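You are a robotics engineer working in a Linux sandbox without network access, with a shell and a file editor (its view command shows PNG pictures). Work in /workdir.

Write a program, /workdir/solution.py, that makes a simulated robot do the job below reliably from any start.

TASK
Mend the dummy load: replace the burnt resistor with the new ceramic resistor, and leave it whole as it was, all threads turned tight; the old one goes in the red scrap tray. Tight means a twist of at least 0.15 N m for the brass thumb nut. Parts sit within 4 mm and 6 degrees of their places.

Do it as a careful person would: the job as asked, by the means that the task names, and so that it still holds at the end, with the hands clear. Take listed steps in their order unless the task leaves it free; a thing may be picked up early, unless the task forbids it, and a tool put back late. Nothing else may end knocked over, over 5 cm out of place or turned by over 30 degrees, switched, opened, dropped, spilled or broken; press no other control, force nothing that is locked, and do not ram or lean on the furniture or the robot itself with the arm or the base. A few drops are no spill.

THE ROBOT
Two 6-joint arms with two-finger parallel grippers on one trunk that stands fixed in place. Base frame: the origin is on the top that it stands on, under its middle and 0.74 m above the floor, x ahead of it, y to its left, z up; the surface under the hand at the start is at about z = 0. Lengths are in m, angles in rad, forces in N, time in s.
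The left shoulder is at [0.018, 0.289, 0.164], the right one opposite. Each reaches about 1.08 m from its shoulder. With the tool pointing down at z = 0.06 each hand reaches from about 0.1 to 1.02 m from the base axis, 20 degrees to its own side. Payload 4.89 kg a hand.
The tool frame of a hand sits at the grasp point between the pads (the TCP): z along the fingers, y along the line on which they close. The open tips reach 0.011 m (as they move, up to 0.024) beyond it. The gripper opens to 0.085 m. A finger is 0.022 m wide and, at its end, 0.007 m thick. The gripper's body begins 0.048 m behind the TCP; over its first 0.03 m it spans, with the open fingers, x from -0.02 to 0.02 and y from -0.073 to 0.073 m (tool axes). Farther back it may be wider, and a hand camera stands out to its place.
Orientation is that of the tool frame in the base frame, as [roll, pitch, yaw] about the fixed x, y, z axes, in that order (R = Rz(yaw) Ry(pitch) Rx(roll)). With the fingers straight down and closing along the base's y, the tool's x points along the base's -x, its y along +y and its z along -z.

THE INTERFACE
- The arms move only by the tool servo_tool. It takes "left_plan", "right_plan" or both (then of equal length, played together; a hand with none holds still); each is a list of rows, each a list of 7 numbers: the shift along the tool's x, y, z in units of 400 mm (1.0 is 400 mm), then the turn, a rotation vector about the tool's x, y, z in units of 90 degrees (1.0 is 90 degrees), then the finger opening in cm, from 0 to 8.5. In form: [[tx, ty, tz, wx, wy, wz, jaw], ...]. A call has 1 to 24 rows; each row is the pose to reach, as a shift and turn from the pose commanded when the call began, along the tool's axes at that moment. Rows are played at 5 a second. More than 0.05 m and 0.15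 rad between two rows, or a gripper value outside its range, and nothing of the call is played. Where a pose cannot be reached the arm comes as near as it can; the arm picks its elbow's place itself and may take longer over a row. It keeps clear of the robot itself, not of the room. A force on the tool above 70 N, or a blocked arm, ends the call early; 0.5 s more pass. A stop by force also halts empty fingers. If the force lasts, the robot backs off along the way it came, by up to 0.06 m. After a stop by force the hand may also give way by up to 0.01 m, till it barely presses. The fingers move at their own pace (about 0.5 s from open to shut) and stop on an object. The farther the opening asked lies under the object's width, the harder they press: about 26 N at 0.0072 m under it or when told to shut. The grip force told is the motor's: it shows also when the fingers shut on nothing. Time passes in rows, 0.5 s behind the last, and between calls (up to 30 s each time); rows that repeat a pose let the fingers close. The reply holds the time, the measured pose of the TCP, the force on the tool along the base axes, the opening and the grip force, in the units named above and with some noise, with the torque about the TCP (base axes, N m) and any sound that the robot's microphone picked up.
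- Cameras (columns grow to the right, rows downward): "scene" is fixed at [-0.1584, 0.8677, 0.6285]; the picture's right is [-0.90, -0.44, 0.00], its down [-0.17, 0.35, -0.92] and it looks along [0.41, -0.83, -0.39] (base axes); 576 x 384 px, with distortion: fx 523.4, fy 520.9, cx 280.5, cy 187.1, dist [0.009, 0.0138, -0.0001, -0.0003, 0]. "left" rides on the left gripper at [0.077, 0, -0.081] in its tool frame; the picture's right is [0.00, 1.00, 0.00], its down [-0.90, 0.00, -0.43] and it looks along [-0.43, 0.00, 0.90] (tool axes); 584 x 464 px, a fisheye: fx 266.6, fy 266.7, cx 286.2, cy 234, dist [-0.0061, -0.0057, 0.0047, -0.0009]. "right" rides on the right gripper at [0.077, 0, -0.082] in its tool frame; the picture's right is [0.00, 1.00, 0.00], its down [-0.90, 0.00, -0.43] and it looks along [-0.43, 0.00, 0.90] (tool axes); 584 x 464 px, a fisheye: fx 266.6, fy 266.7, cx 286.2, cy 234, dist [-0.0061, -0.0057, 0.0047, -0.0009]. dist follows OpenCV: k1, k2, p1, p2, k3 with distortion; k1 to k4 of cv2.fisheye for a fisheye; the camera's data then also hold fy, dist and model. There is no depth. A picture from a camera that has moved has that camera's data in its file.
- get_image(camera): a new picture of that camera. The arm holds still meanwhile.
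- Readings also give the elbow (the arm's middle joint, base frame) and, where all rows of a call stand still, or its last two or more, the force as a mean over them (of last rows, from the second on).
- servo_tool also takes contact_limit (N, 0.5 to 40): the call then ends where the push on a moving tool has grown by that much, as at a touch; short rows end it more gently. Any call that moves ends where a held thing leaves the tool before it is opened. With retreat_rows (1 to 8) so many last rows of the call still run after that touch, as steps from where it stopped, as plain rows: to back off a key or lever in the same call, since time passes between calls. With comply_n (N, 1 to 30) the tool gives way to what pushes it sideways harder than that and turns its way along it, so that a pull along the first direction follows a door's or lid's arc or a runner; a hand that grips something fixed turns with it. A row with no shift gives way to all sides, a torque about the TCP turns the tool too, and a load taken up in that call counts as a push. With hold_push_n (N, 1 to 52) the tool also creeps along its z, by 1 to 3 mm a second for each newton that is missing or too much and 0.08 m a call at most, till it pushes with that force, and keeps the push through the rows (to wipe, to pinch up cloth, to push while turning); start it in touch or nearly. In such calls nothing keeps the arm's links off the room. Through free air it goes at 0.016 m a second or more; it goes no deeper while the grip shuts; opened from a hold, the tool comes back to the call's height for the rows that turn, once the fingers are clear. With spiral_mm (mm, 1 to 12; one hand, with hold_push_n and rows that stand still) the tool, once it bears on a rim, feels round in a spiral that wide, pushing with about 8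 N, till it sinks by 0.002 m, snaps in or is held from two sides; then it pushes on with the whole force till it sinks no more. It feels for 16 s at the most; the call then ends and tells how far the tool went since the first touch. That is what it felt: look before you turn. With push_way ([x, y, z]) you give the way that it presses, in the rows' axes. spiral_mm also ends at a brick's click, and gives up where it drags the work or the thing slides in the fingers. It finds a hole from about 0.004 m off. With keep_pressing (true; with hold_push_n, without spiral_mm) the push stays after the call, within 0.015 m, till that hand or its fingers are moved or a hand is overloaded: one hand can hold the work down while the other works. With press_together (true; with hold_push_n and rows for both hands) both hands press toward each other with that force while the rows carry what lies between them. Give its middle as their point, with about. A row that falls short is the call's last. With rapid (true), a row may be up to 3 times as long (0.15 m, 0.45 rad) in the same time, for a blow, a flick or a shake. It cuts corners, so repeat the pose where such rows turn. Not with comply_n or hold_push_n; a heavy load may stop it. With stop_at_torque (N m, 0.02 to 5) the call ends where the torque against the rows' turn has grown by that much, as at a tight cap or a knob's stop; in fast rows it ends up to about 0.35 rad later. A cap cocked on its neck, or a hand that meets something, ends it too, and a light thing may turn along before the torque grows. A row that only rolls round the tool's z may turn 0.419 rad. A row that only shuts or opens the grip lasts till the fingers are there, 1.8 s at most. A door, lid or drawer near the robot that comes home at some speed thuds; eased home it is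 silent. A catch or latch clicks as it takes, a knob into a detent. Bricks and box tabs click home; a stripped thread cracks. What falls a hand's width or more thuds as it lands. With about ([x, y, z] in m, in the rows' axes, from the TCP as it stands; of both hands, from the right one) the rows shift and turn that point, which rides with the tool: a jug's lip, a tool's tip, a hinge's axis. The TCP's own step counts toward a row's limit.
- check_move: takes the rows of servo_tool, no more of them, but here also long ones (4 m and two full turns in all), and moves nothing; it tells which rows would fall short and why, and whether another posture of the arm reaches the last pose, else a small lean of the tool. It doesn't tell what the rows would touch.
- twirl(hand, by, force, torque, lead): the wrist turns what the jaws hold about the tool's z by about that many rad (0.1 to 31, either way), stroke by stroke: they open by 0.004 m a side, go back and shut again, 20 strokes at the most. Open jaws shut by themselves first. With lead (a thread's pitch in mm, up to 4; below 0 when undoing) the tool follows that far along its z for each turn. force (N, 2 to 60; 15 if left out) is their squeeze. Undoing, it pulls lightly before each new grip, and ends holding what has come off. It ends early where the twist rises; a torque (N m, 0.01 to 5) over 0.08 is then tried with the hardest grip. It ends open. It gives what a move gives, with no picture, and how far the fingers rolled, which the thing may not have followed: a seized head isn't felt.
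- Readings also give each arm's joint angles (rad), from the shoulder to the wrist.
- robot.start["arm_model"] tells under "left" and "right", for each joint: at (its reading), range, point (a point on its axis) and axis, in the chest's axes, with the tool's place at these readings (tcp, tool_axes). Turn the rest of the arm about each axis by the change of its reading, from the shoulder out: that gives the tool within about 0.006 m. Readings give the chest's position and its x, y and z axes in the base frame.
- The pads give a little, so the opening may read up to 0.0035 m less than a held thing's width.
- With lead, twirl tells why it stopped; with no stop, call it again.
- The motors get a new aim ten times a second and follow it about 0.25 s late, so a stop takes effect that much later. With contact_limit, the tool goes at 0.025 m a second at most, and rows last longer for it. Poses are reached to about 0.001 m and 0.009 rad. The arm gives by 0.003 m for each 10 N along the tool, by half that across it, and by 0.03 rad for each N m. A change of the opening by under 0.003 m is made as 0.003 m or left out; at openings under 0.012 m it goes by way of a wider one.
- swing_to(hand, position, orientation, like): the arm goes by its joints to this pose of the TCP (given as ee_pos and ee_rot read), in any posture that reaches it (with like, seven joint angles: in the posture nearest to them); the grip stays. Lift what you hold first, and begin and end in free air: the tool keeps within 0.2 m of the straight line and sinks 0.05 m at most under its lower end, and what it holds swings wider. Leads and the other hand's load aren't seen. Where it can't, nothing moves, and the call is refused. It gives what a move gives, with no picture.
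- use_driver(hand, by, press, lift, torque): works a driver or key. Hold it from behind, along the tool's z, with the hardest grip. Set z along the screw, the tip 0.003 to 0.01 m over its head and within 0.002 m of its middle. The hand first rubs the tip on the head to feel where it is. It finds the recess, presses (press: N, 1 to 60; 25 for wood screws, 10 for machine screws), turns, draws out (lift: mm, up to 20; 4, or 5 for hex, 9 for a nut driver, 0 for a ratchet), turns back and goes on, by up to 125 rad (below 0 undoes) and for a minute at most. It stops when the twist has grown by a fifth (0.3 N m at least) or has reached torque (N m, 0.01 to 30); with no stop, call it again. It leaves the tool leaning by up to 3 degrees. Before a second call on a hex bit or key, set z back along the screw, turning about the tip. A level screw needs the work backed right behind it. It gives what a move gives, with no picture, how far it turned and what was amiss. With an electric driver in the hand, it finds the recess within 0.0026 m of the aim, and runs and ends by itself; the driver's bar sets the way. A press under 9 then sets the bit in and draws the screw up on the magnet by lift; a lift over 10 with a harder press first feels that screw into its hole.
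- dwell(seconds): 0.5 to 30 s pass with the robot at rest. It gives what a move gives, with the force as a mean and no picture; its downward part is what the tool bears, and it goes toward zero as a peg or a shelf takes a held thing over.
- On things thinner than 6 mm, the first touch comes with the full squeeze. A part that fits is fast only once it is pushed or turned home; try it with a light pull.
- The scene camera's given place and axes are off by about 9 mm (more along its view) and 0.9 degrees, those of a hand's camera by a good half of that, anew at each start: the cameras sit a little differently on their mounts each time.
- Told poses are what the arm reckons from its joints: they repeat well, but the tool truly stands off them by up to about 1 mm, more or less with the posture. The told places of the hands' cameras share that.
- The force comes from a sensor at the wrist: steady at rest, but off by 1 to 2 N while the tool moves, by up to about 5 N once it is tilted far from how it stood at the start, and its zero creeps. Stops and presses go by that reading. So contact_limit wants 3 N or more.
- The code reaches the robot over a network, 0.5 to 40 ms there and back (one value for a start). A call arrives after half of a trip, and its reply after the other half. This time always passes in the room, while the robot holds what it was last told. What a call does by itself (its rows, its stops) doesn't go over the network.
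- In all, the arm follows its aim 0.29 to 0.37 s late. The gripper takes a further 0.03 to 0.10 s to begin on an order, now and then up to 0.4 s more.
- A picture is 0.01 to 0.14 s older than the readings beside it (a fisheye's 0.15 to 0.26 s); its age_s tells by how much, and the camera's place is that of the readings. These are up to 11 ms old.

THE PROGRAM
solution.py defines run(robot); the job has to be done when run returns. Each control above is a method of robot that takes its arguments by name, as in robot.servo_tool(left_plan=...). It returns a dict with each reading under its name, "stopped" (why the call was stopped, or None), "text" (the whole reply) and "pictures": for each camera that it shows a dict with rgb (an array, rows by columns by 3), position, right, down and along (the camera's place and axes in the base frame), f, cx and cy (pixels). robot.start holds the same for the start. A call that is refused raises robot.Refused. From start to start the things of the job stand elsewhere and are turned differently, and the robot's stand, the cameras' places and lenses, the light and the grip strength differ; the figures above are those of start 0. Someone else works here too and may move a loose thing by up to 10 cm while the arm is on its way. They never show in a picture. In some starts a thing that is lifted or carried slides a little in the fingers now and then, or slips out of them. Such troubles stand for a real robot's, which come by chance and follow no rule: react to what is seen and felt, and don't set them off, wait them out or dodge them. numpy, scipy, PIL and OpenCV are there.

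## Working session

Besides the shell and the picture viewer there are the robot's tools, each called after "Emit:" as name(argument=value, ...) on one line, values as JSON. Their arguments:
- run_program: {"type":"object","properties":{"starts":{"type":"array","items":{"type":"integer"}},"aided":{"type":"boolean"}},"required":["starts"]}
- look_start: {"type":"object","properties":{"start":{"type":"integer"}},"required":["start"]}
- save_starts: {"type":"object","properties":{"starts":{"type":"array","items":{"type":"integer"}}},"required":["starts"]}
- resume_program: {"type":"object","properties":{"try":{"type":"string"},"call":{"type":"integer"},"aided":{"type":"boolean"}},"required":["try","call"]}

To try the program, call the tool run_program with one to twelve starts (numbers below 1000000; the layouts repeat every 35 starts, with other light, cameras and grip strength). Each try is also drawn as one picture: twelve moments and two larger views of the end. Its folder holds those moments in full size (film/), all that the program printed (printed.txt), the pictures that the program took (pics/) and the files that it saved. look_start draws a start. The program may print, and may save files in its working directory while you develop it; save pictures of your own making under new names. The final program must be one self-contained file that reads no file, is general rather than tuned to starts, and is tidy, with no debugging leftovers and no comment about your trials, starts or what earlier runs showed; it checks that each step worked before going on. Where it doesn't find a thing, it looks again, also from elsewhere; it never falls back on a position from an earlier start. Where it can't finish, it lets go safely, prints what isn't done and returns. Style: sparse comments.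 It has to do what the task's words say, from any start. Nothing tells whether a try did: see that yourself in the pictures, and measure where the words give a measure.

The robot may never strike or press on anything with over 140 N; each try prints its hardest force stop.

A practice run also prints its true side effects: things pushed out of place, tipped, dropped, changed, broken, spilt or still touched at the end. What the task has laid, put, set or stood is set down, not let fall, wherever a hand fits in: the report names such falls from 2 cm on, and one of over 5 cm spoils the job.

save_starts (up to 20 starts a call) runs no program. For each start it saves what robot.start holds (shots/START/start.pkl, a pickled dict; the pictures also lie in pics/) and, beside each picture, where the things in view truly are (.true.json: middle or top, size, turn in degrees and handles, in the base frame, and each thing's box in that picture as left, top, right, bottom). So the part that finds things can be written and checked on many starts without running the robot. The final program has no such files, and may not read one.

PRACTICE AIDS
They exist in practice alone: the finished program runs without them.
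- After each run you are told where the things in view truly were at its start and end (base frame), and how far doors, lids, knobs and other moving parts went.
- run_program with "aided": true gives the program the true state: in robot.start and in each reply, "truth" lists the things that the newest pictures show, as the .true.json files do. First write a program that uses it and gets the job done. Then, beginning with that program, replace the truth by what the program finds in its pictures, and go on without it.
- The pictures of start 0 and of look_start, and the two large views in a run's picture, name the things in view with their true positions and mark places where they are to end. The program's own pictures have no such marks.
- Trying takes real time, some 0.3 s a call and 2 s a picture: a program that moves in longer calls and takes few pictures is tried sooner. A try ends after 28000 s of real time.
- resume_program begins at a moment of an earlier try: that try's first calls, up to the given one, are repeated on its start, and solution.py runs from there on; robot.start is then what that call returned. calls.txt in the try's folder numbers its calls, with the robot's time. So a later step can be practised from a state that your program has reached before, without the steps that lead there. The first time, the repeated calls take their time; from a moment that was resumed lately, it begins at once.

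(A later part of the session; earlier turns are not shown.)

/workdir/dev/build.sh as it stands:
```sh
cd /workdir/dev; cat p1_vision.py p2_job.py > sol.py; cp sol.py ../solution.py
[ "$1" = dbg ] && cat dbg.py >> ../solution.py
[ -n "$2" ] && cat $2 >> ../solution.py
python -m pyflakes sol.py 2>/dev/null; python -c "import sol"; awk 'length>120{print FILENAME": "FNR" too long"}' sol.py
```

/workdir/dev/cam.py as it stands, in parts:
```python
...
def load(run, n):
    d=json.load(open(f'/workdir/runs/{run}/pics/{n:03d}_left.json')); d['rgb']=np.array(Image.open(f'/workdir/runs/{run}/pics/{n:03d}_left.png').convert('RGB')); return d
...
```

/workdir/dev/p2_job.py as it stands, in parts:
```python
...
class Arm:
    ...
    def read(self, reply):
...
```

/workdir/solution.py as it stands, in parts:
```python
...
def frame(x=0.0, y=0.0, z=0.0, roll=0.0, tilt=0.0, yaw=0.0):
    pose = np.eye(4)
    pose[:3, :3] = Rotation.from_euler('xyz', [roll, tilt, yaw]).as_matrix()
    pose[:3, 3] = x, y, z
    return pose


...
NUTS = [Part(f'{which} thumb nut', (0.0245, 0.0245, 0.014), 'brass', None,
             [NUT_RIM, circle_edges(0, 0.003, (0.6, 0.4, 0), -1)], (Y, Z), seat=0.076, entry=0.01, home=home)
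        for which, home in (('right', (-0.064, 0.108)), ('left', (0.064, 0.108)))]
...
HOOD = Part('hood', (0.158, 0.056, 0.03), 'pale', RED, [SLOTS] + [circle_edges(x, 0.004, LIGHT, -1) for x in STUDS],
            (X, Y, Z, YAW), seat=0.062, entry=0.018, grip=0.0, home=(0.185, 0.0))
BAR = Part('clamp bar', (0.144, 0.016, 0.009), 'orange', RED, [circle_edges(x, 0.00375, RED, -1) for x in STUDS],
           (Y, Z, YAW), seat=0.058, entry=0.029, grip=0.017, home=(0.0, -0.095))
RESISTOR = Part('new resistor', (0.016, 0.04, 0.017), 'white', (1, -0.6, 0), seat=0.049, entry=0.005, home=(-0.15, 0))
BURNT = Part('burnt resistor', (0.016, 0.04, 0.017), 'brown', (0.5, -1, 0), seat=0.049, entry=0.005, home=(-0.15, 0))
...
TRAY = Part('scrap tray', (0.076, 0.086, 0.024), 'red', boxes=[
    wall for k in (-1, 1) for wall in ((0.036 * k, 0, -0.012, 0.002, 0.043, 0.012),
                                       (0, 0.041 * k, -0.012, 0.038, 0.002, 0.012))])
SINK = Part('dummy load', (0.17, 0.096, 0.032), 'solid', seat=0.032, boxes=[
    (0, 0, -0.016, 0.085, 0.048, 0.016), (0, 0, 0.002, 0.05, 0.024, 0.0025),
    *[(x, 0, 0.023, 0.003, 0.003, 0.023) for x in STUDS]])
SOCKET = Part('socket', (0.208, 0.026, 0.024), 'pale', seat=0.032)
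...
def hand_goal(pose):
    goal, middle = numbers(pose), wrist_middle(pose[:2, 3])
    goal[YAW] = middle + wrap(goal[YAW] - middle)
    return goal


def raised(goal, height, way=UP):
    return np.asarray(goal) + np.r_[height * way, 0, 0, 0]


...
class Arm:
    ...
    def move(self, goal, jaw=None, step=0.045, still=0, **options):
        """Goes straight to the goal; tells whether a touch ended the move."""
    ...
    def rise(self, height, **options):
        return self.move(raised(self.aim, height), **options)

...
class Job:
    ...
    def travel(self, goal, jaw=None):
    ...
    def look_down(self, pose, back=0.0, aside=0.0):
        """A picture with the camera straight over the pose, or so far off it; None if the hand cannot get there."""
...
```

```bash
cd /workdir; sed -n 1,260p dev/p1_vision.py
```

```text
"""Mend the dummy load with the right hand, guided by that hand's camera and force sensor."""
from collections import namedtuple
from contextlib import suppress
from functools import lru_cache, partial
from itertools import chain, combinations, islice, product

import cv2
import numpy as np
from scipy.optimize import least_squares
from scipy.spatial.transform import Rotation

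HAND, IDLE_HAND = 'right', 'left'
FLIP = np.array([-1.0, 1.0, -1.0])      # tool axes to hand axes: z up, the camera on the -x side
SHOULDER = np.array([0.018, -0.289])
CAMERA_BACK = 0.077
WRIST_RANGE = 2.88

BOARD_Z = 0.01
BOARD_TINT = np.array([-0.37, -0.16])   # log(R/G), log(B/G)
STUDS = (-0.064, 0.064)
POCKETS = (-0.038, 0.0, 0.038)
STUD_TOP = 0.078
TRAY_FLOOR = 0.004
THREAD = 0.006
PITCH = 0.001
NUT_HEAD = 0.01
TIGHT, TIGHT_ENOUGH = 0.24, 0.19
LOOK_HEIGHT = 0.125
SPARE_OPENING = 0.012
EMPTY = 0.005
DRAG = 0.035
LOW_CARRY = 0.035
CELL = 0.004
ATTEMPTS = 7
WIDEST_HOLD = 0.07
SHIFTS = 0.0007 * np.array([(0, 0), (1, 0), (-1, 0), (0, 1), (0, -1), (2, 0), (-2, 0),
                            (1, 1), (-1, -1), (1, -1), (-1, 1), (0, 2), (0, -2)])

RED, YELLOW, LIGHT = (1, -1, 0), (1, 0, -1), (0.33, 0.34, 0.33)
AXES = np.eye(3)
UP = AXES[2]
X, Y, Z, ROLL, TILT, YAW = range(6)
FLAT = (X, Y, YAW)

# A way to hold a part: the hand's pose in the part's axes, the width held, and the part's pose when it is put down.
Hold = namedtuple('Hold', 'grasp width stance')


class Setback(Exception):
    """A step went wrong and may be tried again."""


class OutOfReach(Setback):
    """The arm fell short of its goal."""


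def frame(x=0.0, y=0.0, z=0.0, roll=0.0, tilt=0.0, yaw=0.0):
    pose = np.eye(4)
    pose[:3, :3] = Rotation.from_euler('xyz', [roll, tilt, yaw]).as_matrix()
    pose[:3, 3] = x, y, z
    return pose


def placed(axes, point):
    pose = np.eye(4)
    pose[:3, :3], pose[:3, 3] = axes, point
    return pose


def numbers(pose):
    return np.r_[pose[:3, 3], Rotation.from_matrix(pose[:3, :3]).as_euler('xyz')]


def between(first, second):
    return np.linalg.inv(first) @ second


def carry(pose, points):
    return np.asarray(points, float) @ pose[:3, :3].T + pose[:3, 3]


def heading(pose):
    return np.arctan2(pose[1, 0], pose[0, 0])


def lean(pose):
    return np.arccos(np.clip(pose[2, 2], -1, 1))


def level(pose, z=None):
    return frame(*pose[:2, 3], pose[2, 3] if z is None else z, yaw=heading(pose))


def turned_near(pose, yaw):
    """The same place, turned by half turns to the heading nearest to yaw."""
    return pose @ frame(yaw=yaw + wrap(heading(pose) - yaw, np.pi) - heading(pose))


def turn_between(first, second):
    return Rotation.from_matrix(between(first, second)[:3, :3]).magnitude()


def unit(vector):
    return vector / np.linalg.norm(vector)


def apart(first, second):
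    return np.linalg.norm(first[:2, 3] - second[:2, 3])


def wrap(angle, period=2 * np.pi):
    return (angle + period / 2) % period - period / 2


def ramp(value, low, high):
    return np.clip((value - low) / (high - low), 0, 1)


def lattice(xs, ys, z):
    return np.stack(np.broadcast_arrays(np.asarray(xs)[:, None], np.asarray(ys)[None, :], z), -1)


def finger_reach(opening):
    return np.interp(opening, [0.025, 0.04, 0.056, 0.07, 0.085], [0.0235, 0.0225, 0.02, 0.017, 0.011])


# An edge sample is a row of six vectors: point, tangent, way out, two face normals, colour weights.
def edge_rows(points, *vectors):
    return np.stack(np.broadcast_arrays(points, *[np.asarray(v, float) for v in vectors]), 1)


def box_edges(box, colour, step=0.002):
    middle, half, rows = np.array(box[:3]), np.array(box[3:]), []
    for k in range(3):
        i, j = (k + 1) % 3, (k + 2) % 3
        count = max(1, int(2 * half[k] / step) - 1)
        line = middle + np.outer((np.arange(count) - (count - 1) / 2) * step, AXES[k])
        for a in (AXES[i], -AXES[i]):
            for b in (AXES[j], -AXES[j]):
                rows.append(edge_rows(line + (a + b) * half, AXES[k], a + b, a, b, colour))
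    return np.vstack(rows)


def rectangle_edges(middle, half, colour, sense=1, step=0.002):
    """A level rectangle that is always seen from above; sense -1 makes it a hole."""
    rows = []
    for k in range(2):
        count = max(1, int(2 * half[k] / step - 0.5))
        line = middle + np.outer((np.arange(count) - (count - 1) / 2) * step, AXES[k])
        for way in (AXES[1 - k], -AXES[1 - k]):
            rows.append(edge_rows(line + way * half[1 - k], AXES[k], sense * way, UP, -UP, colour))
    return np.vstack(rows)


def circle(count):
    angle = np.arange(count) * 2 * np.pi / count
    return np.stack([np.cos(angle), np.sin(angle), 0 * angle], 1)


def circle_edges(x, radius, colour, sense=1):
    radial = circle(int(radius * 5000) + 5)
    return edge_rows(radial * radius + [x, 0, 0], np.cross(UP, radial), sense * radial, UP, -UP, colour)


def drum_edges(radius, half, colour):
    radial = circle(24)
    along = np.cross(UP, radial)
    rims = [edge_rows(radial * radius + way * half, along, radial + way, radial, way, colour) for way in (UP, -UP)]
    sides = [edge_rows(radial * radius + UP * z, UP, radial, radial + along / 7.6, radial - along / 7.6, colour)
             for z in (-0.6 * half, 0, 0.6 * half)]
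    return np.vstack(rims + sides)


class Part:
    """A thing's model. Its origin is the middle of its top face; the fingers close along its y."""

    def __init__(self, name, size, tint, outline=RED, marks=(), free=(),
                 seat=0.0, entry=0.0, grip=0.012, home=(0.0, 0.0), boxes=()):
        self.name, self.size, self.tint, self.round = name, np.array(size), tint, outline is None
        self.free = free        # the axes on which one picture tells its place in the fingers
        self.box = np.r_[0, 0, -size[2] / 2, self.size / 2]
        self.boxes = np.array(boxes or [self.box])
        self.edges = np.vstack(([box_edges(self.box, outline)] if outline else []) + list(marks))
        self.seat = seat        # the height of its top in the load
        self.entry = entry      # how far over the seat the studs or the pocket begin to guide it
        self.grip = grip        # the height of the grasp point over its top
        self.home = home        # where it is best put by, in the load's axes
        self.hold = Hold(frame(z=grip), size[Y], frame(z=size[Z]))
        if self.round:
            self.middle, self.shape = -UP * NUT_HEAD / 2, drum_edges(size[X] / 2, NUT_HEAD / 2, YELLOW)
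            self.hull = np.vstack([self.shape[:, 0] + self.middle, circle(8) * 0.006 - UP * size[Z]])
        else:
            self.middle, self.shape = self.box[:3], box_edges(np.r_[0, 0, 0, self.size / 2], RED, sum(size) / 28)
            self.hull = np.vstack([self.shape[:, 0], list(product(*zip(-self.box[3:], self.box[3:])))]) + self.middle

    def bottom(self, pose):
        return carry(pose, self.hull)[:, Z].min()

    def top(self, pose):
        return carry(pose, self.hull)[:, Z].max()

    def centre(self, pose):
        return pose @ frame(*self.middle)

    def twins(self, pose):
        """The poses in which the part has the same outline."""
        steps = 4 if abs(self.size[X] - self.size[Z]) < 0.002 else 2
        return [self.centre(pose) @ frame(tilt=2 * np.pi * k / steps) @ frame(*-self.middle, yaw=yaw)
                for k in range(steps) for yaw in (0, np.pi)]

    def stance(self, up, closing):
        """The pose in which it stands over the origin with one axis up and another along y."""
        pose = placed([np.cross(closing, up), closing, up], 0) @ frame(*-self.middle)
        return frame(z=-self.bottom(pose)) @ pose

    def turns_to_right(self, up):
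        """How many quarter turns in the fingers it takes to stand it upright."""
        if abs(up[Z]) > 0.7:
            return 0 if up[Z] > 0 else 2
        return 1 if abs(unit(np.cross(UP, up))) @ self.size < WIDEST_HOLD else 2


NUT_RIM = circle_edges(0, 0.0123, YELLOW)
SLOTS = np.vstack([rectangle_edges((0.008 * k - 0.044, y, 0), (0.0015, 0.007), LIGHT, -1, 0.003)
                   for k in range(12) for y in (-0.015, 0.015)])
NUTS = [Part(f'{which} thumb nut', (0.0245, 0.0245, 0.014), 'brass', None,
             [NUT_RIM, circle_edges(0, 0.003, (0.6, 0.4, 0), -1)], (Y, Z), seat=0.076, entry=0.01, home=home)
        for which, home in (('right', (-0.064, 0.108)), ('left', (0.064, 0.108)))]
NUT = NUTS[0]
HOOD = Part('hood', (0.158, 0.056, 0.03), 'pale', RED, [SLOTS] + [circle_edges(x, 0.004, LIGHT, -1) for x in STUDS],
            (X, Y, Z, YAW), seat=0.062, entry=0.018, grip=0.0, home=(0.185, 0.0))
BAR = Part('clamp bar', (0.144, 0.016, 0.009), 'orange', RED, [circle_edges(x, 0.00375, RED, -1) for x in STUDS],
           (Y, Z, YAW), seat=0.058, entry=0.029, grip=0.017, home=(0.0, -0.095))
RESISTOR = Part('new resistor', (0.016, 0.04, 0.017), 'white', (1, -0.6, 0), seat=0.049, entry=0.005, home=(-0.15, 0))
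BURNT = Part('burnt resistor', (0.016, 0.04, 0.017), 'brown', (0.5, -1, 0), seat=0.049, entry=0.005, home=(-0.15, 0))
SOUND = Part('sound resistor', RESISTOR.size, 'pale')
TRAY = Part('scrap tray', (0.076, 0.086, 0.024), 'red', boxes=[
    wall for k in (-1, 1) for wall in ((0.036 * k, 0, -0.012, 0.002, 0.043, 0.012),
                                       (0, 0.041 * k, -0.012, 0.038, 0.002, 0.012))])
SINK = Part('dummy load', (0.17, 0.096, 0.032), 'solid', seat=0.032, boxes=[
    (0, 0, -0.016, 0.085, 0.048, 0.016), (0, 0, 0.002, 0.05, 0.024, 0.0025),
    *[(x, 0, 0.023, 0.003, 0.003, 0.023) for x in STUDS]])
SOCKET = Part('socket', (0.208, 0.026, 0.024), 'pale', seat=0.032)

# The load's origin lies on the board under its middle, with x through the studs.
BOARD_BOX = np.array([0, 0.01, -0.025, 0.3, 0.14, 0.025])
FRAMES = np.vstack([rectangle_edges((x, 0, 0.0367), (0.0113, 0.0234), (1, 0.3, -1)) for x in POCKETS])


def crosses(eye, points, boxes):
    """Tells for each point whether a box lies between it and the eye."""
    if len(boxes) == 0:
        return np.zeros(len(points), bool)
    boxes = np.asarray(boxes, float)[None]
    way = (points - eye)[:, None] + 1e-12
    low, high = (boxes[..., :3] - boxes[..., 3:] - eye) / way, (boxes[..., :3] + boxes[..., 3:] - eye) / way
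    enter, leave = np.minimum(low, high).max(2), np.maximum(low, high).min(2)
    return ((enter < leave) & (enter < 1)).any(1)
```

```bash
cd /workdir; ls runs | tail -15; grep -n -E "drag|rearrange|Setback|posture|located" runs/037_start68/log.txt | head -60 | cut -c1-170
```

```text
036_start1075
036_start1079
036_start50
037_start1042
037_start59
037_start60
037_start61
037_start62
037_start63
037_start64
037_start65
037_start66
037_start67
037_start68
037_start69
211:NOTE located scrap tray 0.54 t=333 call=207 pic=21 [ 205.4 -134.7    7.1  180.     0.     0.2]
213:NOTE posture t=333 call=207 pic=21 [ 205.2 -134.7   33.8    0.     0.     0.3]
247:NOTE located scrap tray 0.52 t=374 call=244 pic=27 [ 205.4 -134.9    7.1 -180.     0.  -179.9]
249:NOTE posture t=374 call=244 pic=27 [ 205.3 -135.    33.8   -0.     0.     0.3]
273:NOTE located new resistor 0.57 t=402 call=272 pic=34 [358.4 147.3  18.8 138.8  90.    0. ]
275:NOTE posture t=402 call=272 pic=34 [ 365.3  152.3   26.8    0.    -0.  -139.1]
321:NOTE located clamp bar 0.77 t=460 call=321 pic=43 [376.3  41.3  17.9   0.    0.  -89.2]
323:NOTE posture t=460 call=321 pic=43 [376.2  40.4  18.8   0.    0.   90.8]
336:EXC Setback stopped in row 4 (right hand): the held thing left the tool; the commanded pose is now the measured one
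359:NOTE located clamp bar 0.78 t=500 call=357 pic=50 [377.2  40.7  16.9 -90.    0.   90.8]
360:NOTE posture t=500 call=357 pic=50 [377.2  40.7  17.8 -90.    0.   90.8]
361:NOTE drag [1. 0. 0.] t=500 call=358 pic=50 [381.7  40.8  49.3   0.    0.    0. ]
382:NOTE located clamp bar 0.76 t=537 call=383 pic=55 [377.1  40.9  16.8 -90.   -0.   90.7]
383:NOTE posture t=537 call=383 pic=55 [377.1  40.9  17.8 -90.   -0.   90.7]
384:NOTE drag [1. 0. 0.] t=537 call=384 pic=55 [381.6  40.9  49.3   0.    0.    0. ]
405:NOTE located clamp bar 0.75 t=573 call=409 pic=60 [386.1  41.1  17.  -90.   -0.  -89.2]
406:NOTE posture t=573 call=409 pic=60 [377.1  40.9  17.8 -90.    0.   90.8]
407:NOTE drag [1. 0. 0.] t=573 call=410 pic=60 [381.6  41.   49.3   0.    0.    0. ]
428:NOTE located clamp bar 0.75 t=610 call=435 pic=65 [377.   41.   16.7  90.    0.  -89.2]
429:NOTE posture t=610 call=435 pic=65 [386.   41.2  17.8 -90.    0.  -89.2]
430:NOTE drag [1. 0. 0.] t=610 call=436 pic=65 [381.5  41.1  49.3   0.    0.    0. ]
451:NOTE located clamp bar 0.74 t=647 call=461 pic=70 [386.1  41.1  16.7  90.    0.   90.9]
452:NOTE posture t=647 call=461 pic=70 [386.1  41.1  17.8 -90.    0.  -89.1]
453:NOTE drag [1. 0. 0.] t=647 call=462 pic=70 [381.6  41.1  49.3   0.    0.    0. ]
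474:NOTE located clamp bar 0.75 t=685 call=487 pic=75 [386.1  40.9  16.8  90.    0.   90.8]
475:NOTE posture t=685 call=487 pic=75 [377.1  40.8  17.8 -90.    0.   90.8]
476:NOTE drag [1. 0. 0.] t=685 call=488 pic=75 [381.6  40.8  49.3   0.    0.    0. ]
497:NOTE located clamp bar 0.78 t=723 call=513 pic=80 [386.1  41.2  16.8 -90.    0.  -89.2]
498:NOTE posture t=723 call=513 pic=80 [386.1  41.2  17.8 -90.    0.  -89.2]
499:NOTE drag [1. 0. 0.] t=723 call=514 pic=80 [381.6  41.1  49.3   0.    0.    0. ]
520:NOTE located clamp bar 0.75 t=761 call=539 pic=85 [377.1  40.8  17.   90.    0.  -89.2]
521:NOTE posture t=761 call=539 pic=85 [386.1  40.9  17.8 -90.   -0.  -89.2]
522:NOTE drag [1. 0. 0.] t=761 call=540 pic=85 [381.6  40.9  49.3   0.    0.    0. ]
527:EXC Setback the clamp bar lies awkwardly
550:NOTE located clamp bar 0.79 t=803 call=571 pic=91 [386.1  41.   16.8  90.    0.   90.8]
551:NOTE posture t=803 call=571 pic=91 [377.1  40.8  17.8 -90.    0.   90.8]
552:NOTE drag [1. 0. 0.] t=803 call=572 pic=91 [381.6  40.9  49.3   0.    0.    0. ]
573:NOTE located clamp bar 0.79 t=841 call=597 pic=96 [386.2  41.1  16.4 -90.    0.  -89.2]
574:NOTE posture t=841 call=597 pic=96 [386.2  41.1  17.8 -90.    0.  -89.2]
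575:NOTE drag [1. 0. 0.] t=841 call=598 pic=96 [381.7  41.   49.3   0.    0.    0. ]
596:NOTE located clamp bar 0.78 t=879 call=623 pic=101 [386.   41.   17.2 -90.    0.  -89.2]
597:NOTE posture t=879 call=623 pic=101 [386.   41.   17.8 -90.    0.  -89.2]
598:NOTE drag [1. 0. 0.] t=879 call=624 pic=101 [381.5  40.9  49.3   0.    0.    0. ]
619:NOTE located clamp bar 0.77 t=917 call=649 pic=106 [382.1 106.4  16.8  90.   -0.   90.7]
620:NOTE posture t=917 call=649 pic=106 [382.1 106.4  17.8 -90.   -0.  -89.3]
621:NOTE drag [1. 0. 0.] t=917 call=650 pic=106 [377.6 106.4  49.3   0.    0.    0. ]
642:NOTE located clamp bar 0.78 t=955 call=675 pic=111 [373.1 106.3  16.8 -90.    0.   90.8]
643:NOTE posture t=955 call=675 pic=111 [382.1 106.4  17.8 -90.    0.  -89.2]
644:NOTE drag [1. 0. 0.] t=955 call=676 pic=111 [377.6 106.4  49.3   0.    0.    0. ]
665:NOTE located clamp bar 0.78 t=993 call=701 pic=116 [373.  106.3  16.8 -90.    0.   90.9]
666:NOTE posture t=993 call=701 pic=116 [382.  106.4  17.8 -90.    0.  -89.1]
667:NOTE drag [1. 0. 0.] t=993 call=702 pic=116 [377.5 106.3  49.3   0.    0.    0. ]
688:NOTE located clamp bar 0.77 t=1031 call=727 pic=121 [382.1 106.1  17.  -90.    0.  -89.2]
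689:NOTE posture t=1031 call=727 pic=121 [382.1 106.1  17.8 -90.    0.  -89.2]
690:NOTE drag [1. 0. 0.] t=1031 call=728 pic=121 [377.6 106.   49.3   0.    0.    0. ]
711:NOTE located clamp bar 0.78 t=1068 call=753 pic=126 [372.9 106.4  17.2 -90.    0.   90.8]
712:NOTE posture t=1068 call=753 pic=126 [372.9 106.4  17.8 -90.    0.   90.8]
713:NOTE drag [1. 0. 0.] t=1068 call=754 pic=126 [377.4 106.5  49.3   0.    0.    0. ]
718:EXC Setback the clamp bar lies awkwardly
741:NOTE located clamp bar 0.78 t=1110 call=785 pic=132 [381.9 106.4  17.3  90.    0.   90.8]
```

```bash
cd /workdir; cat dev/dbg.py; cat dev/drops.py; cat dev/drops2.py; cat dev/n.sh; sed -n 305,328p dev/p2_job.py
```

```text
# ---- debug wrapper
import pickle, builtins, traceback, time, warnings; warnings.simplefilter("ignore")
_log = open('log.txt', 'w')
np.set_printoptions(linewidth=200, suppress=True, precision=2)
def L(*a): builtins.print(*a, file=_log, flush=True)
def _mm(p): n = numbers(p); return np.r_[n[:3]*1000, np.degrees(n[3:])].round(1)
class _Spy:
    def __init__(s, robot): s._r = robot; s.n = 0; s.truth = None; s.t = 0
    def __getattr__(s, k):
        f = getattr(s._r, k)
        if k in ('start', 'Refused'): return f
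        def g(**kw):
            r = f(**kw); s.n += 1; s.t = r.get('time_s', s.t)
            if k == 'get_image': s.truth = r.get('truth')
            elif k != 'check_move':
                extra = [l for l in r['text'].split('\n') if not l.startswith(('right_', 'left_', 'chest', 'time_s', 'right joints allow', 'left joints allow'))]
                plan = kw.get('right_plan')
                L(f'  . {s.n} t={s.t:.0f}', k, len(plan) if plan else '', {a: b for a, b in kw.items() if 'plan' not in a} or '', np.array(r['right_ee_pos'])*1000, r['right_ee_rot'], 'F', r['right_ft_force'], 'M', r['right_moment'], 'op', r['right_opening'], r['right_gripper_force'], 'j7', r['right_joint angles'][6], '|'.join(extra).replace('changed by as much as was asked; the commanded pose now lies on the row', '~')[:200])
            return r
        return g
_picture, _fit, _run = Job.picture, fit, run
_count = [0]
def _pic(self):
    v = _picture(self); _count[0] += 1
    T = self.robot.truth
    pickle.dump(dict(pic=v.picture, p=v.hand[:3, 3], R=v.hand[:3, :3]*FLIP, opening=v.opening, truth=T, lever=self.camera.lever, lying={k.name: q for k, q in self.lying.items()}, fitted=[k.name for k in self.fitted], offset=self.camera.offset, gain=self.camera.gain, load=self.load, held=self.held and (self.held.name, self.inside)), open('p%03d.pkl' % _count[0], 'wb'))
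    L('PIC', _count[0], [(o['name'][:9], o['centre'], o['yaw'], o['tilt']) for o in T or [] if 'centre' in o and not any(w in o['name'] for w in ('board', 'leaflet', 'duster'))])
    return v
Job.picture = _pic
def fit(views, edges, pose, *a, **k):
    p, s = _fit(views, edges, pose, *a, **k); L('  fit', len(edges), _mm(pose), '->', _mm(p), round(float(s), 2), ('off', _mm(views[0].camera.offset)) if k.get('calibrate') else ''); return p, s
Job.note = lambda self, tag, pose=None: L('NOTE', tag, f't={self.robot.t:.0f} call={self.robot.n} pic={_count[0]}', _mm(pose) if pose is not None else '')
def _init(self, *a): Exception.__init__(self, *a); L('EXC', type(self).__name__, *a)
Setback.__init__ = _init
_persist = Job.persist
def _pers(self, step):
    self.note('STEP ' + getattr(step, '__name__', '') + ' '.join([getattr(getattr(step, 'func', 0), '__name__', '')] + [a.name for a in getattr(step, 'args', ())]))
    try: return _persist(self, step)
    except Exception: L(traceback.format_exc()); raise
Job.persist = _pers
def run(robot):
    spy = _Spy(robot)
    try: _run(spy)
    except Exception: L(traceback.format_exc()); print('CRASH', traceback.format_exc()[-120:])
    L('END', spy.t, spy.n, 'cpu', time.process_time())

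# ---- deliberate drops, to try the recovery
import warnings; warnings.simplefilter('ignore')
_rng = np.random.default_rng()
_travel = Job.travel
_state = dict(n=0, seen=set())
_P = {'right thumb nut': .25, 'left thumb nut': .25, 'hood': .25, 'clamp bar': .3, 'new resistor': .5, 'burnt resistor': .4}
def _trav(self, goal, jaw=None):
    part, arm = self.held, self.arm
    if part and self.carrying and _state['n'] < 3 and id(self.inside) not in _state['seen'] and np.linalg.norm((goal - arm.aim)[:2]) > 0.03:
        _state['seen'].add(id(self.inside)); _state.setdefault('keep', []).append(self.inside)
        if _rng.random() < _P[part.name]:
            _state['n'] += 1
            route = self.route(goal)
            f = _rng.uniform(-0.25, 1.0)
            if f < 0: arm.move(arm.aim + (1 + f / .25) * (route[0] - arm.aim) * (len(route) > 1), step=0.025)
            else:
                for p in route[:-1]: arm.move(p, step=0.025)
                arm.move(arm.aim + f * (route[-1] - arm.aim), step=0.025)
            tilted = f > 0 and part not in (HOOD, BAR) and _rng.random() < 0.5
            back = arm.aim.copy()
            if tilted:
                g = arm.aim.copy(); g[TILT] += _rng.uniform(0.3, 0.7); g[Z] += 0.01
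                if arm.reaches([g]): arm.move(g)
            arm.grip(arm.opening + 0.008); arm.move(back); arm.grip(0.0)
            L('NOTE DROP', part.name, round(f, 2), tilted, arm.at[:3].round(3))
            raise Setback('dropped on purpose')
    return _travel(self, goal, jaw)
Job.travel = _trav

# ---- deliberate tilted drops, to try the recovery
import warnings; warnings.simplefilter('ignore')
_rng = np.random.default_rng()
_travel = Job.travel
_state = dict(n=0, seen=set(), done=set())
_P = {'right thumb nut': .35, 'left thumb nut': .35, 'hood': 0, 'clamp bar': .6, 'new resistor': .8, 'burnt resistor': .3}
def _trav(self, goal, jaw=None):
    part, arm = self.held, self.arm
    if part and self.carrying is part.hold and _state['n'] < 3 and part.name not in _state['done'] and id(self.inside) not in _state['seen'] and np.linalg.norm((goal - arm.aim)[:2]) > 0.03:
        _state['seen'].add(id(self.inside)); _state.setdefault('keep', []).append(self.inside)
        if _rng.random() < _P[part.name]:
            route = self.route(goal)
            here = self.on_load(arm.pose)
            if here and self.on_load(frame(*goal)): return _travel(self, goal, jaw)
            _state['n'] += 1; _state['done'].add(part.name)
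            if here:
                for p in route: arm.move(p, step=0.025)
            else:
                arm.rise(0.035, step=0.025)
            back = arm.aim.copy()
            ok = False
            for sgn in _rng.permutation([1, -1]):
                g = arm.aim.copy(); g[Z] += 0.02
                if part is BAR: g[ROLL] += sgn * 1.05
                else: g[TILT] += 1.1
                if self.clearance(frame(*g), 0.03, self.things(part)) > 0.004 and arm.reaches([g]):
                    arm.rise(0.02); arm.move(g); ok = True; break
            arm.grip(arm.opening + 0.014); arm.rise(0.02); arm.move(raised(back, 0.04)); arm.grip(0.0)
            L('NOTE DROP', part.name, ok, arm.at[:3].round(3))
            raise Setback('dropped on purpose')
    return _travel(self, goal, jaw)
Job.travel = _trav
# n.sh run from_regex count
awk -v p="$2" '$0~p{f=1} f' /workdir/runs/$1/log.txt | grep -E "^(NOTE|EXC|END)" | grep -v "NOTE twist" | head -${3:-30} | sed 's/ call=[0-9]*//; s/  */ /g' | cut -c1-150
        view = self.look_down(pose)
        if view is None:
            raise Setback('a place cannot be looked at from above')
        return view

    def surveys(self):
        x, y = (0.33, 0.08) if self.bench is None else self.bench[:2, 3]
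        for dx, dy, z, yaw in ((0.04, 0, 0.29, 0), (0.02, -0.2, 0.27, 0), (0.02, 0.2, 0.27, 0),
                               (-0.04, 0, 0.27, 1.5), (0.08, 0, 0.35, 0)):
            goal = np.array([x + dx, y + dy, self.board + z, 0, 0, yaw])
            if self.reaches(goal):
                yield self.look_from(goal)

    # Finding things

    def find_load(self):
        for view in self.surveys():
            self.camera.balance(view)
            view = View(view.picture, self.camera, view.hand, view.opening)
            for hood in hoods_with_nuts(view, self.board):
                if self.calibrate_on(turned_near(hood, wrist_middle(hood[:2, 3]) + 0.5)):
                    return
        raise Setback('the dummy load was not found')
```

```bash
cd /workdir; sed -n 272,305p dev/p2_job.py; sed -n 359,381p runs/037_start68/log.txt | cut -c1-230; sed -n 354,368p runs/037_start68/calls.txt | cut -c1-150
```

```text
    def reaches(self, goal):
        return self.arm.reaches(self.route(goal) + [goal])

    def travel(self, goal, jaw=None):
        arm, route = self.arm, self.route(goal)
        for point in route:
            rising = np.linalg.norm((point - arm.aim)[:2]) < 0.001 and point is not route[-1]
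            arm.move(point, None if rising else jaw, 0.025 if self.held or rising else 0.045)
        if (abs(arm.aim - arm.at) > [0.0015, 0.0015, 0.002, 0.015, 0.015, 0.015]).any():
            arm.aim = arm.at.copy()
            arm.move(route[-1])

    def picture(self):
        self.arm.wait()
        picture = self.robot.get_image(camera=HAND)['pictures'][HAND]
        return View(picture, self.camera, self.arm.pose, self.arm.opening)

    def look_from(self, goal):
        with suppress(OutOfReach):
            self.travel(goal, None if self.held else 0.085)
        return self.picture()

    def look_down(self, pose, back=0.0, aside=0.0):
        """A picture with the camera straight over the pose, or so far off it; None if the hand cannot get there."""
        for share, turn in product((1, 0.6), (0, -2.5, -1.2)):
            camera = frame(*pose[:2, 3], self.board + LOOK_HEIGHT, yaw=heading(self.load) + turn)
            hand = camera @ frame(CAMERA_BACK - share * back, share * aside)
            if self.clearance(hand, 0.085, []) > 0.018 and self.reaches(hand_goal(hand)):
                return self.look_from(hand_goal(hand))
        return None

    def look_over(self, pose):
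        view = self.look_down(pose)
NOTE located clamp bar 0.78 t=500 call=357 pic=50 [377.2  40.7  16.9 -90.    0.   90.8]
NOTE posture t=500 call=357 pic=50 [377.2  40.7  17.8 -90.    0.   90.8]
NOTE drag [1. 0. 0.] t=500 call=358 pic=50 [381.7  40.8  49.3   0.    0.    0. ]
  . 359 t=504 servo_tool 12  [381.7  40.5 134.6] [3.14, 0.0, -3.14] F [0.2, 0.6, 0.2] M [-0.08, 0.05, 0.01] op 0.0 27.4 j7 0.719 
  . 360 t=509 servo_tool 17 {'contact_limit': 4} [381.7  41.   53.2] [3.141, 0.0, -3.142] F [0.1, 0.2, 0.2] M [-0.02, 0.02, 0.02] op 0.0 27.1 j7 0.721 
  . 361 t=511 servo_tool 14 {'contact_limit': 3} [381.3  40.9  49.6] [3.141, 0.0, -3.142] F [0.0, -0.1, 0.6] M [0.02, 0.02, 0.02] op 0.0 24.2 j7 0.721 stopped in row 7 (right hand): the force on the tool ~'s line, as far along as 
  . 362 t=513 servo_tool 9 {'contact_limit': 14} [416.6  40.4  49.6] [3.14, 0.0, -3.142] F [-0.3, 0.2, 0.0] M [-0.03, -0.03, 0.01] op 0.0 28.0 j7 0.679 
  . 364 t=514 servo_tool 4  [416.2  40.6 134.8] [3.14, 0.002, -3.142] F [0.1, -0.3, -0.1] M [0.04, 0.05, 0.01] op 0.0 28.0 j7 0.681 
  . 365 t=518 servo_tool 12  [381.6 118.  134.4] [-3.138, -0.003, -1.569] F [0.5, -0.8, -0.1] M [0.13, 0.08, 0.02] op 0.0852 0.1 j7 -0.754 
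  . 366 t=519 dwell  {'seconds': 0.5} [381.7 117.9 134.4] [-3.138, -0.003, -1.571] F [0.4, -1.0, -0.6] M [0.15, 0.06, 0.02] op 0.0852 0.1 j7 -0.752 
PIC 51 []
  . 369 t=523 servo_tool 3  [280.9  99.2 134.9] [-3.142, 0.0, -1.573] F [0.8, -0.3, -0.5] M [0.06, 0.14, 0.02] op 0.0852 0.1 j7 -0.641 
  . 370 t=524 dwell  {'seconds': 0.5} [281.2  99.1 134.7] [3.14, -0.002, -1.571] F [0.8, -0.2, -0.4] M [0.03, 0.12, 0.01] op 0.0852 0.0 j7 -0.642 
PIC 52 []
  . 373 t=525 servo_tool 3  [381.   28.7 134.4] [3.138, 0.002, -1.571] F [0.2, 0.1, -0.1] M [-0.03, 0.03, 0.02] op 0.0852 0.0 j7 -0.867 
  . 374 t=526 dwell  {'seconds': 0.5} [381.3  28.9 134.2] [3.14, -0.002, -1.571] F [-0.7, -0.1, -0.2] M [0.01, -0.08, 0.02] op 0.0852 0.0 j7 -0.866 
PIC 53 []
  . 377 t=530 servo_tool 18  [335.1 -63.6 134.7] [-3.141, -0.005, 2.206] F [0.0, -0.1, -0.1] M [0.02, 0.03, 0.02] op 0.0852 0.0 j7 1.543 
  . 378 t=531 dwell  {'seconds': 0.5} [335.2 -63.6 134.7] [-3.141, -0.005, 2.208] F [0.3, 0.6, -0.3] M [-0.07, 0.06, 0.01] op 0.0852 0.0 j7 1.541 
PIC 54 []
  . 381 t=536 servo_tool 18  [381.5 119.3 134.8] [3.136, -0.005, -1.572] F [0.1, -0.8, -0.2] M [0.11, 0.02, 0.02] op 0.0852 0.1 j7 -0.75 
  . 382 t=537 dwell  {'seconds': 0.5} [381.6 119.1 134.9] [3.138, -0.004, -1.574] F [0.3, -0.8, -0.5] M [0.12, 0.05, 0.02] op 0.0852 0.0 j7 -0.749 
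PIC 55 []
354 494.6 s check_move
355 498.9 s servo_tool
356 499.9 s dwell
357 499.9 s get_image
358 501.4 s check_move
359 504.5 s servo_tool
360 508.6 s servo_tool
361 510.6 s servo_tool
362 513.0 s servo_tool
363 513.1 s check_move
364 514.5 s servo_tool
365 517.6 s servo_tool
366 518.6 s dwell
367 518.7 s get_image
368 521.3 s check_move
```

```bash
cd /workdir; cp solution.py dev/solution_037.py; cat > dev/t_drag.py <<'EOF'

# ---- experiment
def _job(robot, path):
    d = pickle.load(open(path, 'rb'))
    job = Job(robot)
    parts = {p.name: p for p in (*NUTS, HOOD, BAR, RESISTOR, BURNT, TRAY, SINK, SOCKET)}
    job.camera.offset, job.camera.gain, job.camera.lever = d['offset'], d['gain'], d['lever']
    job.load = job.bench = d['load']; job.board = d['load'][2, 3]
    job.lying = {parts[k]: v for k, v in d['lying'].items()}
    job.fitted = {parts[k] for k in d['fitted']}
    job.places[BURNT] = job.places[RESISTOR] = 0.0
    return job
def _run(robot):
    job = _job(robot, '/workdir/runs/037_start68/p050.pkl')
    arm = job.arm
    MODE = 'deep'
    hand = frame(0.3817, 0.0408, 0.0493)
    goal = hand_goal(hand)
    job.travel(goal, 0.0)
    if not arm.move(raised(goal, 0.004), step=0.005, contact_limit=4):
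        arm.rise(-0.014, step=0.001, contact_limit=3)
    arm.rise(-0.0015)
    for k in range(5):
        arm.move(raised(arm.aim, 0.007, np.array([1., 0, 0])), step=0.004, contact_limit=14)
    arm.rise(0.08)
    job.look_down(frame(0.39, 0.04, 0.02))
EOF
sh dev/build.sh dbg t_drag.py
```

```text
sol.py: 1136 too long
```

Emit:
resume_program(try="037_start68", call=357, aided=true)

```text
start 68: the program ran to its end; ended at 522 s after 15 calls; force stops 0; side effects: none; picture: runs/038_start68/film.png
truly, at the start (base frame, m): ceramic resistor middle [0.365, 0.152, 0.019], turned 41.0 degrees; grey vented hood middle [0.28, 0.08, 0.057], turned -90.0 degrees; brass thumb nut middle [0.28, 0.144, 0.079], turned -90.0 degrees; brass thumb nut middle [0.28, 0.016, 0.079], turned -90.0 degrees; red scrap tray top [0.205, -0.135, 0.014], turned -90.0 degrees; dummy load leaflet middle [0.541, 0.036, 0.133], turned -88.0 degrees; duster middle [0.252, 0.551, 0.018], its own corners [[0.182, 0.526, 0.001], [0.13, 0.578, 0.007], [0.4, 0.556, 0.001], [0.278, 0.436, 0.001]], 28% lying open; finned heat sink middle [0.28, 0.071, 0.049], turned -90.0 degrees
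truly, at the end (base frame, m): ceramic resistor middle [0.28, 0.118, 0.051], turned -90.0 degrees; ceramic resistor middle [0.28, 0.08, 0.051], turned -90.0 degrees; ceramic resistor middle [0.28, 0.042, 0.051], turned -90.0 degrees; orange clamp bar middle [0.381, 0.04, 0.018], turned -89.0 degrees; grey vented hood middle [0.279, 0.264, 0.025], turned -150.0 degrees; brass thumb nut middle [0.176, 0.144, 0.017], turned -91.0 degrees; brass thumb nut middle [0.177, 0.017, 0.017], turned -89.0 degrees; burnt resistor middle [0.206, -0.135, 0.023], turned -180.0 degrees; red scrap tray top [0.205, -0.135, 0.014], turned -90.0 degrees; finned heat sink middle [0.279, 0.071, 0.049], turned -90.0 degrees; dummy load leaflet middle [0.541, 0.036, 0.133], turned -88.0 degrees; green job board middle [0.27, 0.08, 0.012], turned -90.0 degrees; red scrap tray middle [0.205, -0.135, 0.022], turned -90.0 degrees
```

```bash
cd /workdir; cut -c1-200 runs/038_start68/log.txt | head -30
```

```text
  . 1 t=503 servo_tool 12  [381.5  40.2 134.3] [3.136, 0.002, 3.141] F [-0.2, 0.6, -0.1] M [-0.09, 0.0, 0.02] op 0.0 27.9 j7 0.719 
  . 2 t=507 servo_tool 17 {'contact_limit': 4} [381.6  40.2  53.4] [3.136, 0.002, -3.14] F [0.4, -0.3, -0.2] M [0.04, 0.07, 0.02] op 0.0 27.6 j7 0.717 
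  . 3 t=509 servo_tool 14 {'contact_limit': 3} [381.5  40.2  49.5] [3.136, 0.002, -3.14] F [0.4, 0.0, 0.0] M [0.01, 0.05, 0.02] op 0.0 27.7 j7 0.717 stopped in row 7 (right hand): the force on the too
  . 4 t=510 servo_tool 1  [381.5  40.2  49.6] [3.136, 0.002, -3.14] F [0.1, -0.4, 2.4] M [-0.01, 0.1, 0.04] op 0.0 27.2 j7 0.717 
  . 5 t=511 servo_tool 2 {'contact_limit': 14} [387.9  40.6  49.2] [3.136, 0.0, -3.14] F [-1.8, 0.1, 2.7] M [0.03, 0.03, 0.01] op 0.0 27.6 j7 0.71 
  . 6 t=512 servo_tool 2 {'contact_limit': 14} [395.5  40.8  49.5] [3.136, 0.002, 3.141] F [-0.1, -0.5, 3.3] M [0.01, 0.09, 0.03] op 0.0 24.3 j7 0.702 
  . 7 t=513 servo_tool 2 {'contact_limit': 14} [402.3  40.5  48.5] [3.136, 0.002, 3.141] F [0.6, 0.6, 1.5] M [0.05, 0.04, 0.0] op 0.0 27.3 j7 0.695 
  . 8 t=514 servo_tool 2 {'contact_limit': 14} [409.2  39.9  48.4] [3.136, 0.002, -3.14] F [-0.8, -0.2, -0.7] M [0.02, -0.1, 0.02] op 0.0 27.7 j7 0.686 
  . 9 t=515 servo_tool 2 {'contact_limit': 14} [416.2  40.8  48.2] [3.136, 0.002, -3.14] F [-0.6, -0.6, -0.1] M [0.09, -0.08, 0.01] op 0.0 27.5 j7 0.679 
  . 10 t=516 servo_tool 2  [416.6  39.9 128.1] [3.14, 0.0, -3.14] F [0.5, -0.2, -0.6] M [0.02, 0.09, 0.01] op 0.0 27.4 j7 0.677 
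  . 12 t=517 servo_tool 1  [416.3  40.1 134.9] [3.14, -0.002, -3.14] F [-0.2, -0.1, -0.2] M [0.03, -0.01, 0.01] op 0.0 27.4 j7 0.677 
  . 13 t=520 servo_tool 12  [390.5 116.8 134.8] [3.142, -0.001, -1.573] F [0.0, -0.4, 0.5] M [0.06, 0.0, 0.02] op 0.0852 0.0 j7 -0.764 
  . 14 t=522 dwell  {'seconds': 0.5} [390.5 116.7 134.9] [3.141, 0.0, -1.574] F [0.3, -0.6, 0.5] M [0.08, 0.05, 0.01] op 0.0852 0.0 j7 -0.763 
PIC 1 [('ceramic r', [0.28, 0.118, 0.051], -90.0, 0), ('ceramic r', [0.28, 0.08, 0.051], -90.0, 0), ('ceramic r', [0.28, 0.042, 0.051], -90.0, 0), ('orange cl', [0.381, 0.04, 0.018], -89.0, 90), ('gre
END 521.5 15 cpu 1.114116607
```

```bash
cd /workdir; python - <<'EOF'
s=open('dev/t_drag.py').read()
i=s.index("    MODE = 'deep'")
s=s[:i]+'''    hand = frame(0.3817 - 0.0045 - 0.011 - 0.004, 0.0408, 0.0493 - 0.003)
    goal = hand_goal(hand)
    job.travel(goal, 0.0)
    arm.move(goal, step=0.005, contact_limit=4)
    arm.move(raised(arm.aim, 0.02, np.array([1., 0, 0])), step=0.002, contact_limit=8)
    arm.rise(0.08)
    job.look_down(frame(0.39, 0.04, 0.02))
'''
open('dev/t_drag.py','w').write(s)
EOF
sh dev/build.sh dbg t_drag.py
```

```text
sol.py: 1136 too long
```

Emit:
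resume_program(try="037_start68", call=357, aided=true)

```text
start 68: the program ran to its end; ended at 516 s after 9 calls; force stops 0; side effects: none; picture: runs/039_start68/film.png
truly, at the start (base frame, m): ceramic resistor middle [0.365, 0.152, 0.019], turned 41.0 degrees; grey vented hood middle [0.28, 0.08, 0.057], turned -90.0 degrees; brass thumb nut middle [0.28, 0.144, 0.079], turned -90.0 degrees; brass thumb nut middle [0.28, 0.016, 0.079], turned -90.0 degrees; red scrap tray top [0.205, -0.135, 0.014], turned -90.0 degrees; dummy load leaflet middle [0.541, 0.036, 0.133], turned -88.0 degrees; duster middle [0.252, 0.551, 0.018], its own corners [[0.182, 0.526, 0.001], [0.13, 0.578, 0.007], [0.4, 0.556, 0.001], [0.278, 0.436, 0.001]], 28% lying open; finned heat sink middle [0.28, 0.071, 0.049], turned -90.0 degrees
truly, at the end (base frame, m): ceramic resistor middle [0.28, 0.118, 0.051], turned -90.0 degrees; ceramic resistor middle [0.28, 0.08, 0.051], turned -90.0 degrees; ceramic resistor middle [0.28, 0.042, 0.051], turned -90.0 degrees; orange clamp bar middle [0.394, 0.041, 0.015], turned -89.0 degrees; grey vented hood middle [0.279, 0.264, 0.025], turned -150.0 degrees; brass thumb nut middle [0.176, 0.144, 0.017], turned -91.0 degrees; brass thumb nut middle [0.177, 0.017, 0.017], turned -89.0 degrees; burnt resistor middle [0.206, -0.135, 0.023], turned -180.0 degrees; red scrap tray top [0.205, -0.135, 0.014], turned -90.0 degrees; finned heat sink middle [0.279, 0.071, 0.049], turned -90.0 degrees; dummy load leaflet middle [0.541, 0.036, 0.133], turned -88.0 degrees; green job board middle [0.27, 0.08, 0.012], turned -90.0 degrees; red scrap tray middle [0.205, -0.135, 0.022], turned -90.0 degrees
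```

```bash
cd /workdir; cut -c1-300 runs/039_start68/log.txt | head -30
```

```text
  . 1 t=503 servo_tool 12  [362.6  40.5 134.8] [3.136, 0.003, -3.14] F [0.0, 0.4, 0.2] M [-0.07, 0.02, 0.01] op 0.0 27.3 j7 0.742 
  . 2 t=507 servo_tool 18 {'contact_limit': 4} [362.2  40.6  46.4] [3.136, 0.003, -3.138] F [-0.2, -0.6, 0.4] M [0.08, -0.02, 0.02] op 0.0 27.5 j7 0.742 
  . 3 t=510 servo_tool 11 {'contact_limit': 8} [381.8  40.7  46.5] [3.136, 0.003, -3.138] F [-0.6, -0.2, -0.1] M [0.03, -0.05, 0.02] op 0.0 27.9 j7 0.716 
  . 4 t=511 servo_tool 2  [382.4  40.8 126.4] [3.138, 0.002, 3.138] F [0.3, -0.1, -0.2] M [0.01, 0.07, 0.0] op 0.0 27.2 j7 0.723 
  . 6 t=512 servo_tool 1  [382.   40.8 134.8] [3.142, 0.0, 3.137] F [0.3, -0.3, -0.8] M [0.03, 0.07, 0.01] op 0.0 27.4 j7 0.724 
  . 7 t=515 servo_tool 12  [390.  117.2 134.8] [3.141, -0.002, -1.569] F [-0.4, -0.7, -0.2] M [0.11, -0.06, 0.02] op 0.0852 0.0 j7 -0.766 
  . 8 t=516 dwell  {'seconds': 0.5} [390.  116.9 134.9] [3.141, 0.0, -1.571] F [-0.2, -0.6, 0.0] M [0.09, -0.03, 0.02] op 0.0852 0.1 j7 -0.764 
PIC 1 [('ceramic r', [0.28, 0.118, 0.051], -90.0, 0), ('ceramic r', [0.28, 0.08, 0.051], -90.0, 0), ('ceramic r', [0.28, 0.042, 0.051], -90.0, 0), ('orange cl', [0.394, 0.041, 0.015], -89.0, 180), ('grey vent', [0.279, 0.264, 0.025], -150.0, 0), ('brass thu', [0.176, 0.144, 0.017], -91.0, 0), ('bras
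END 516.3 9 cpu 0.803836805
```

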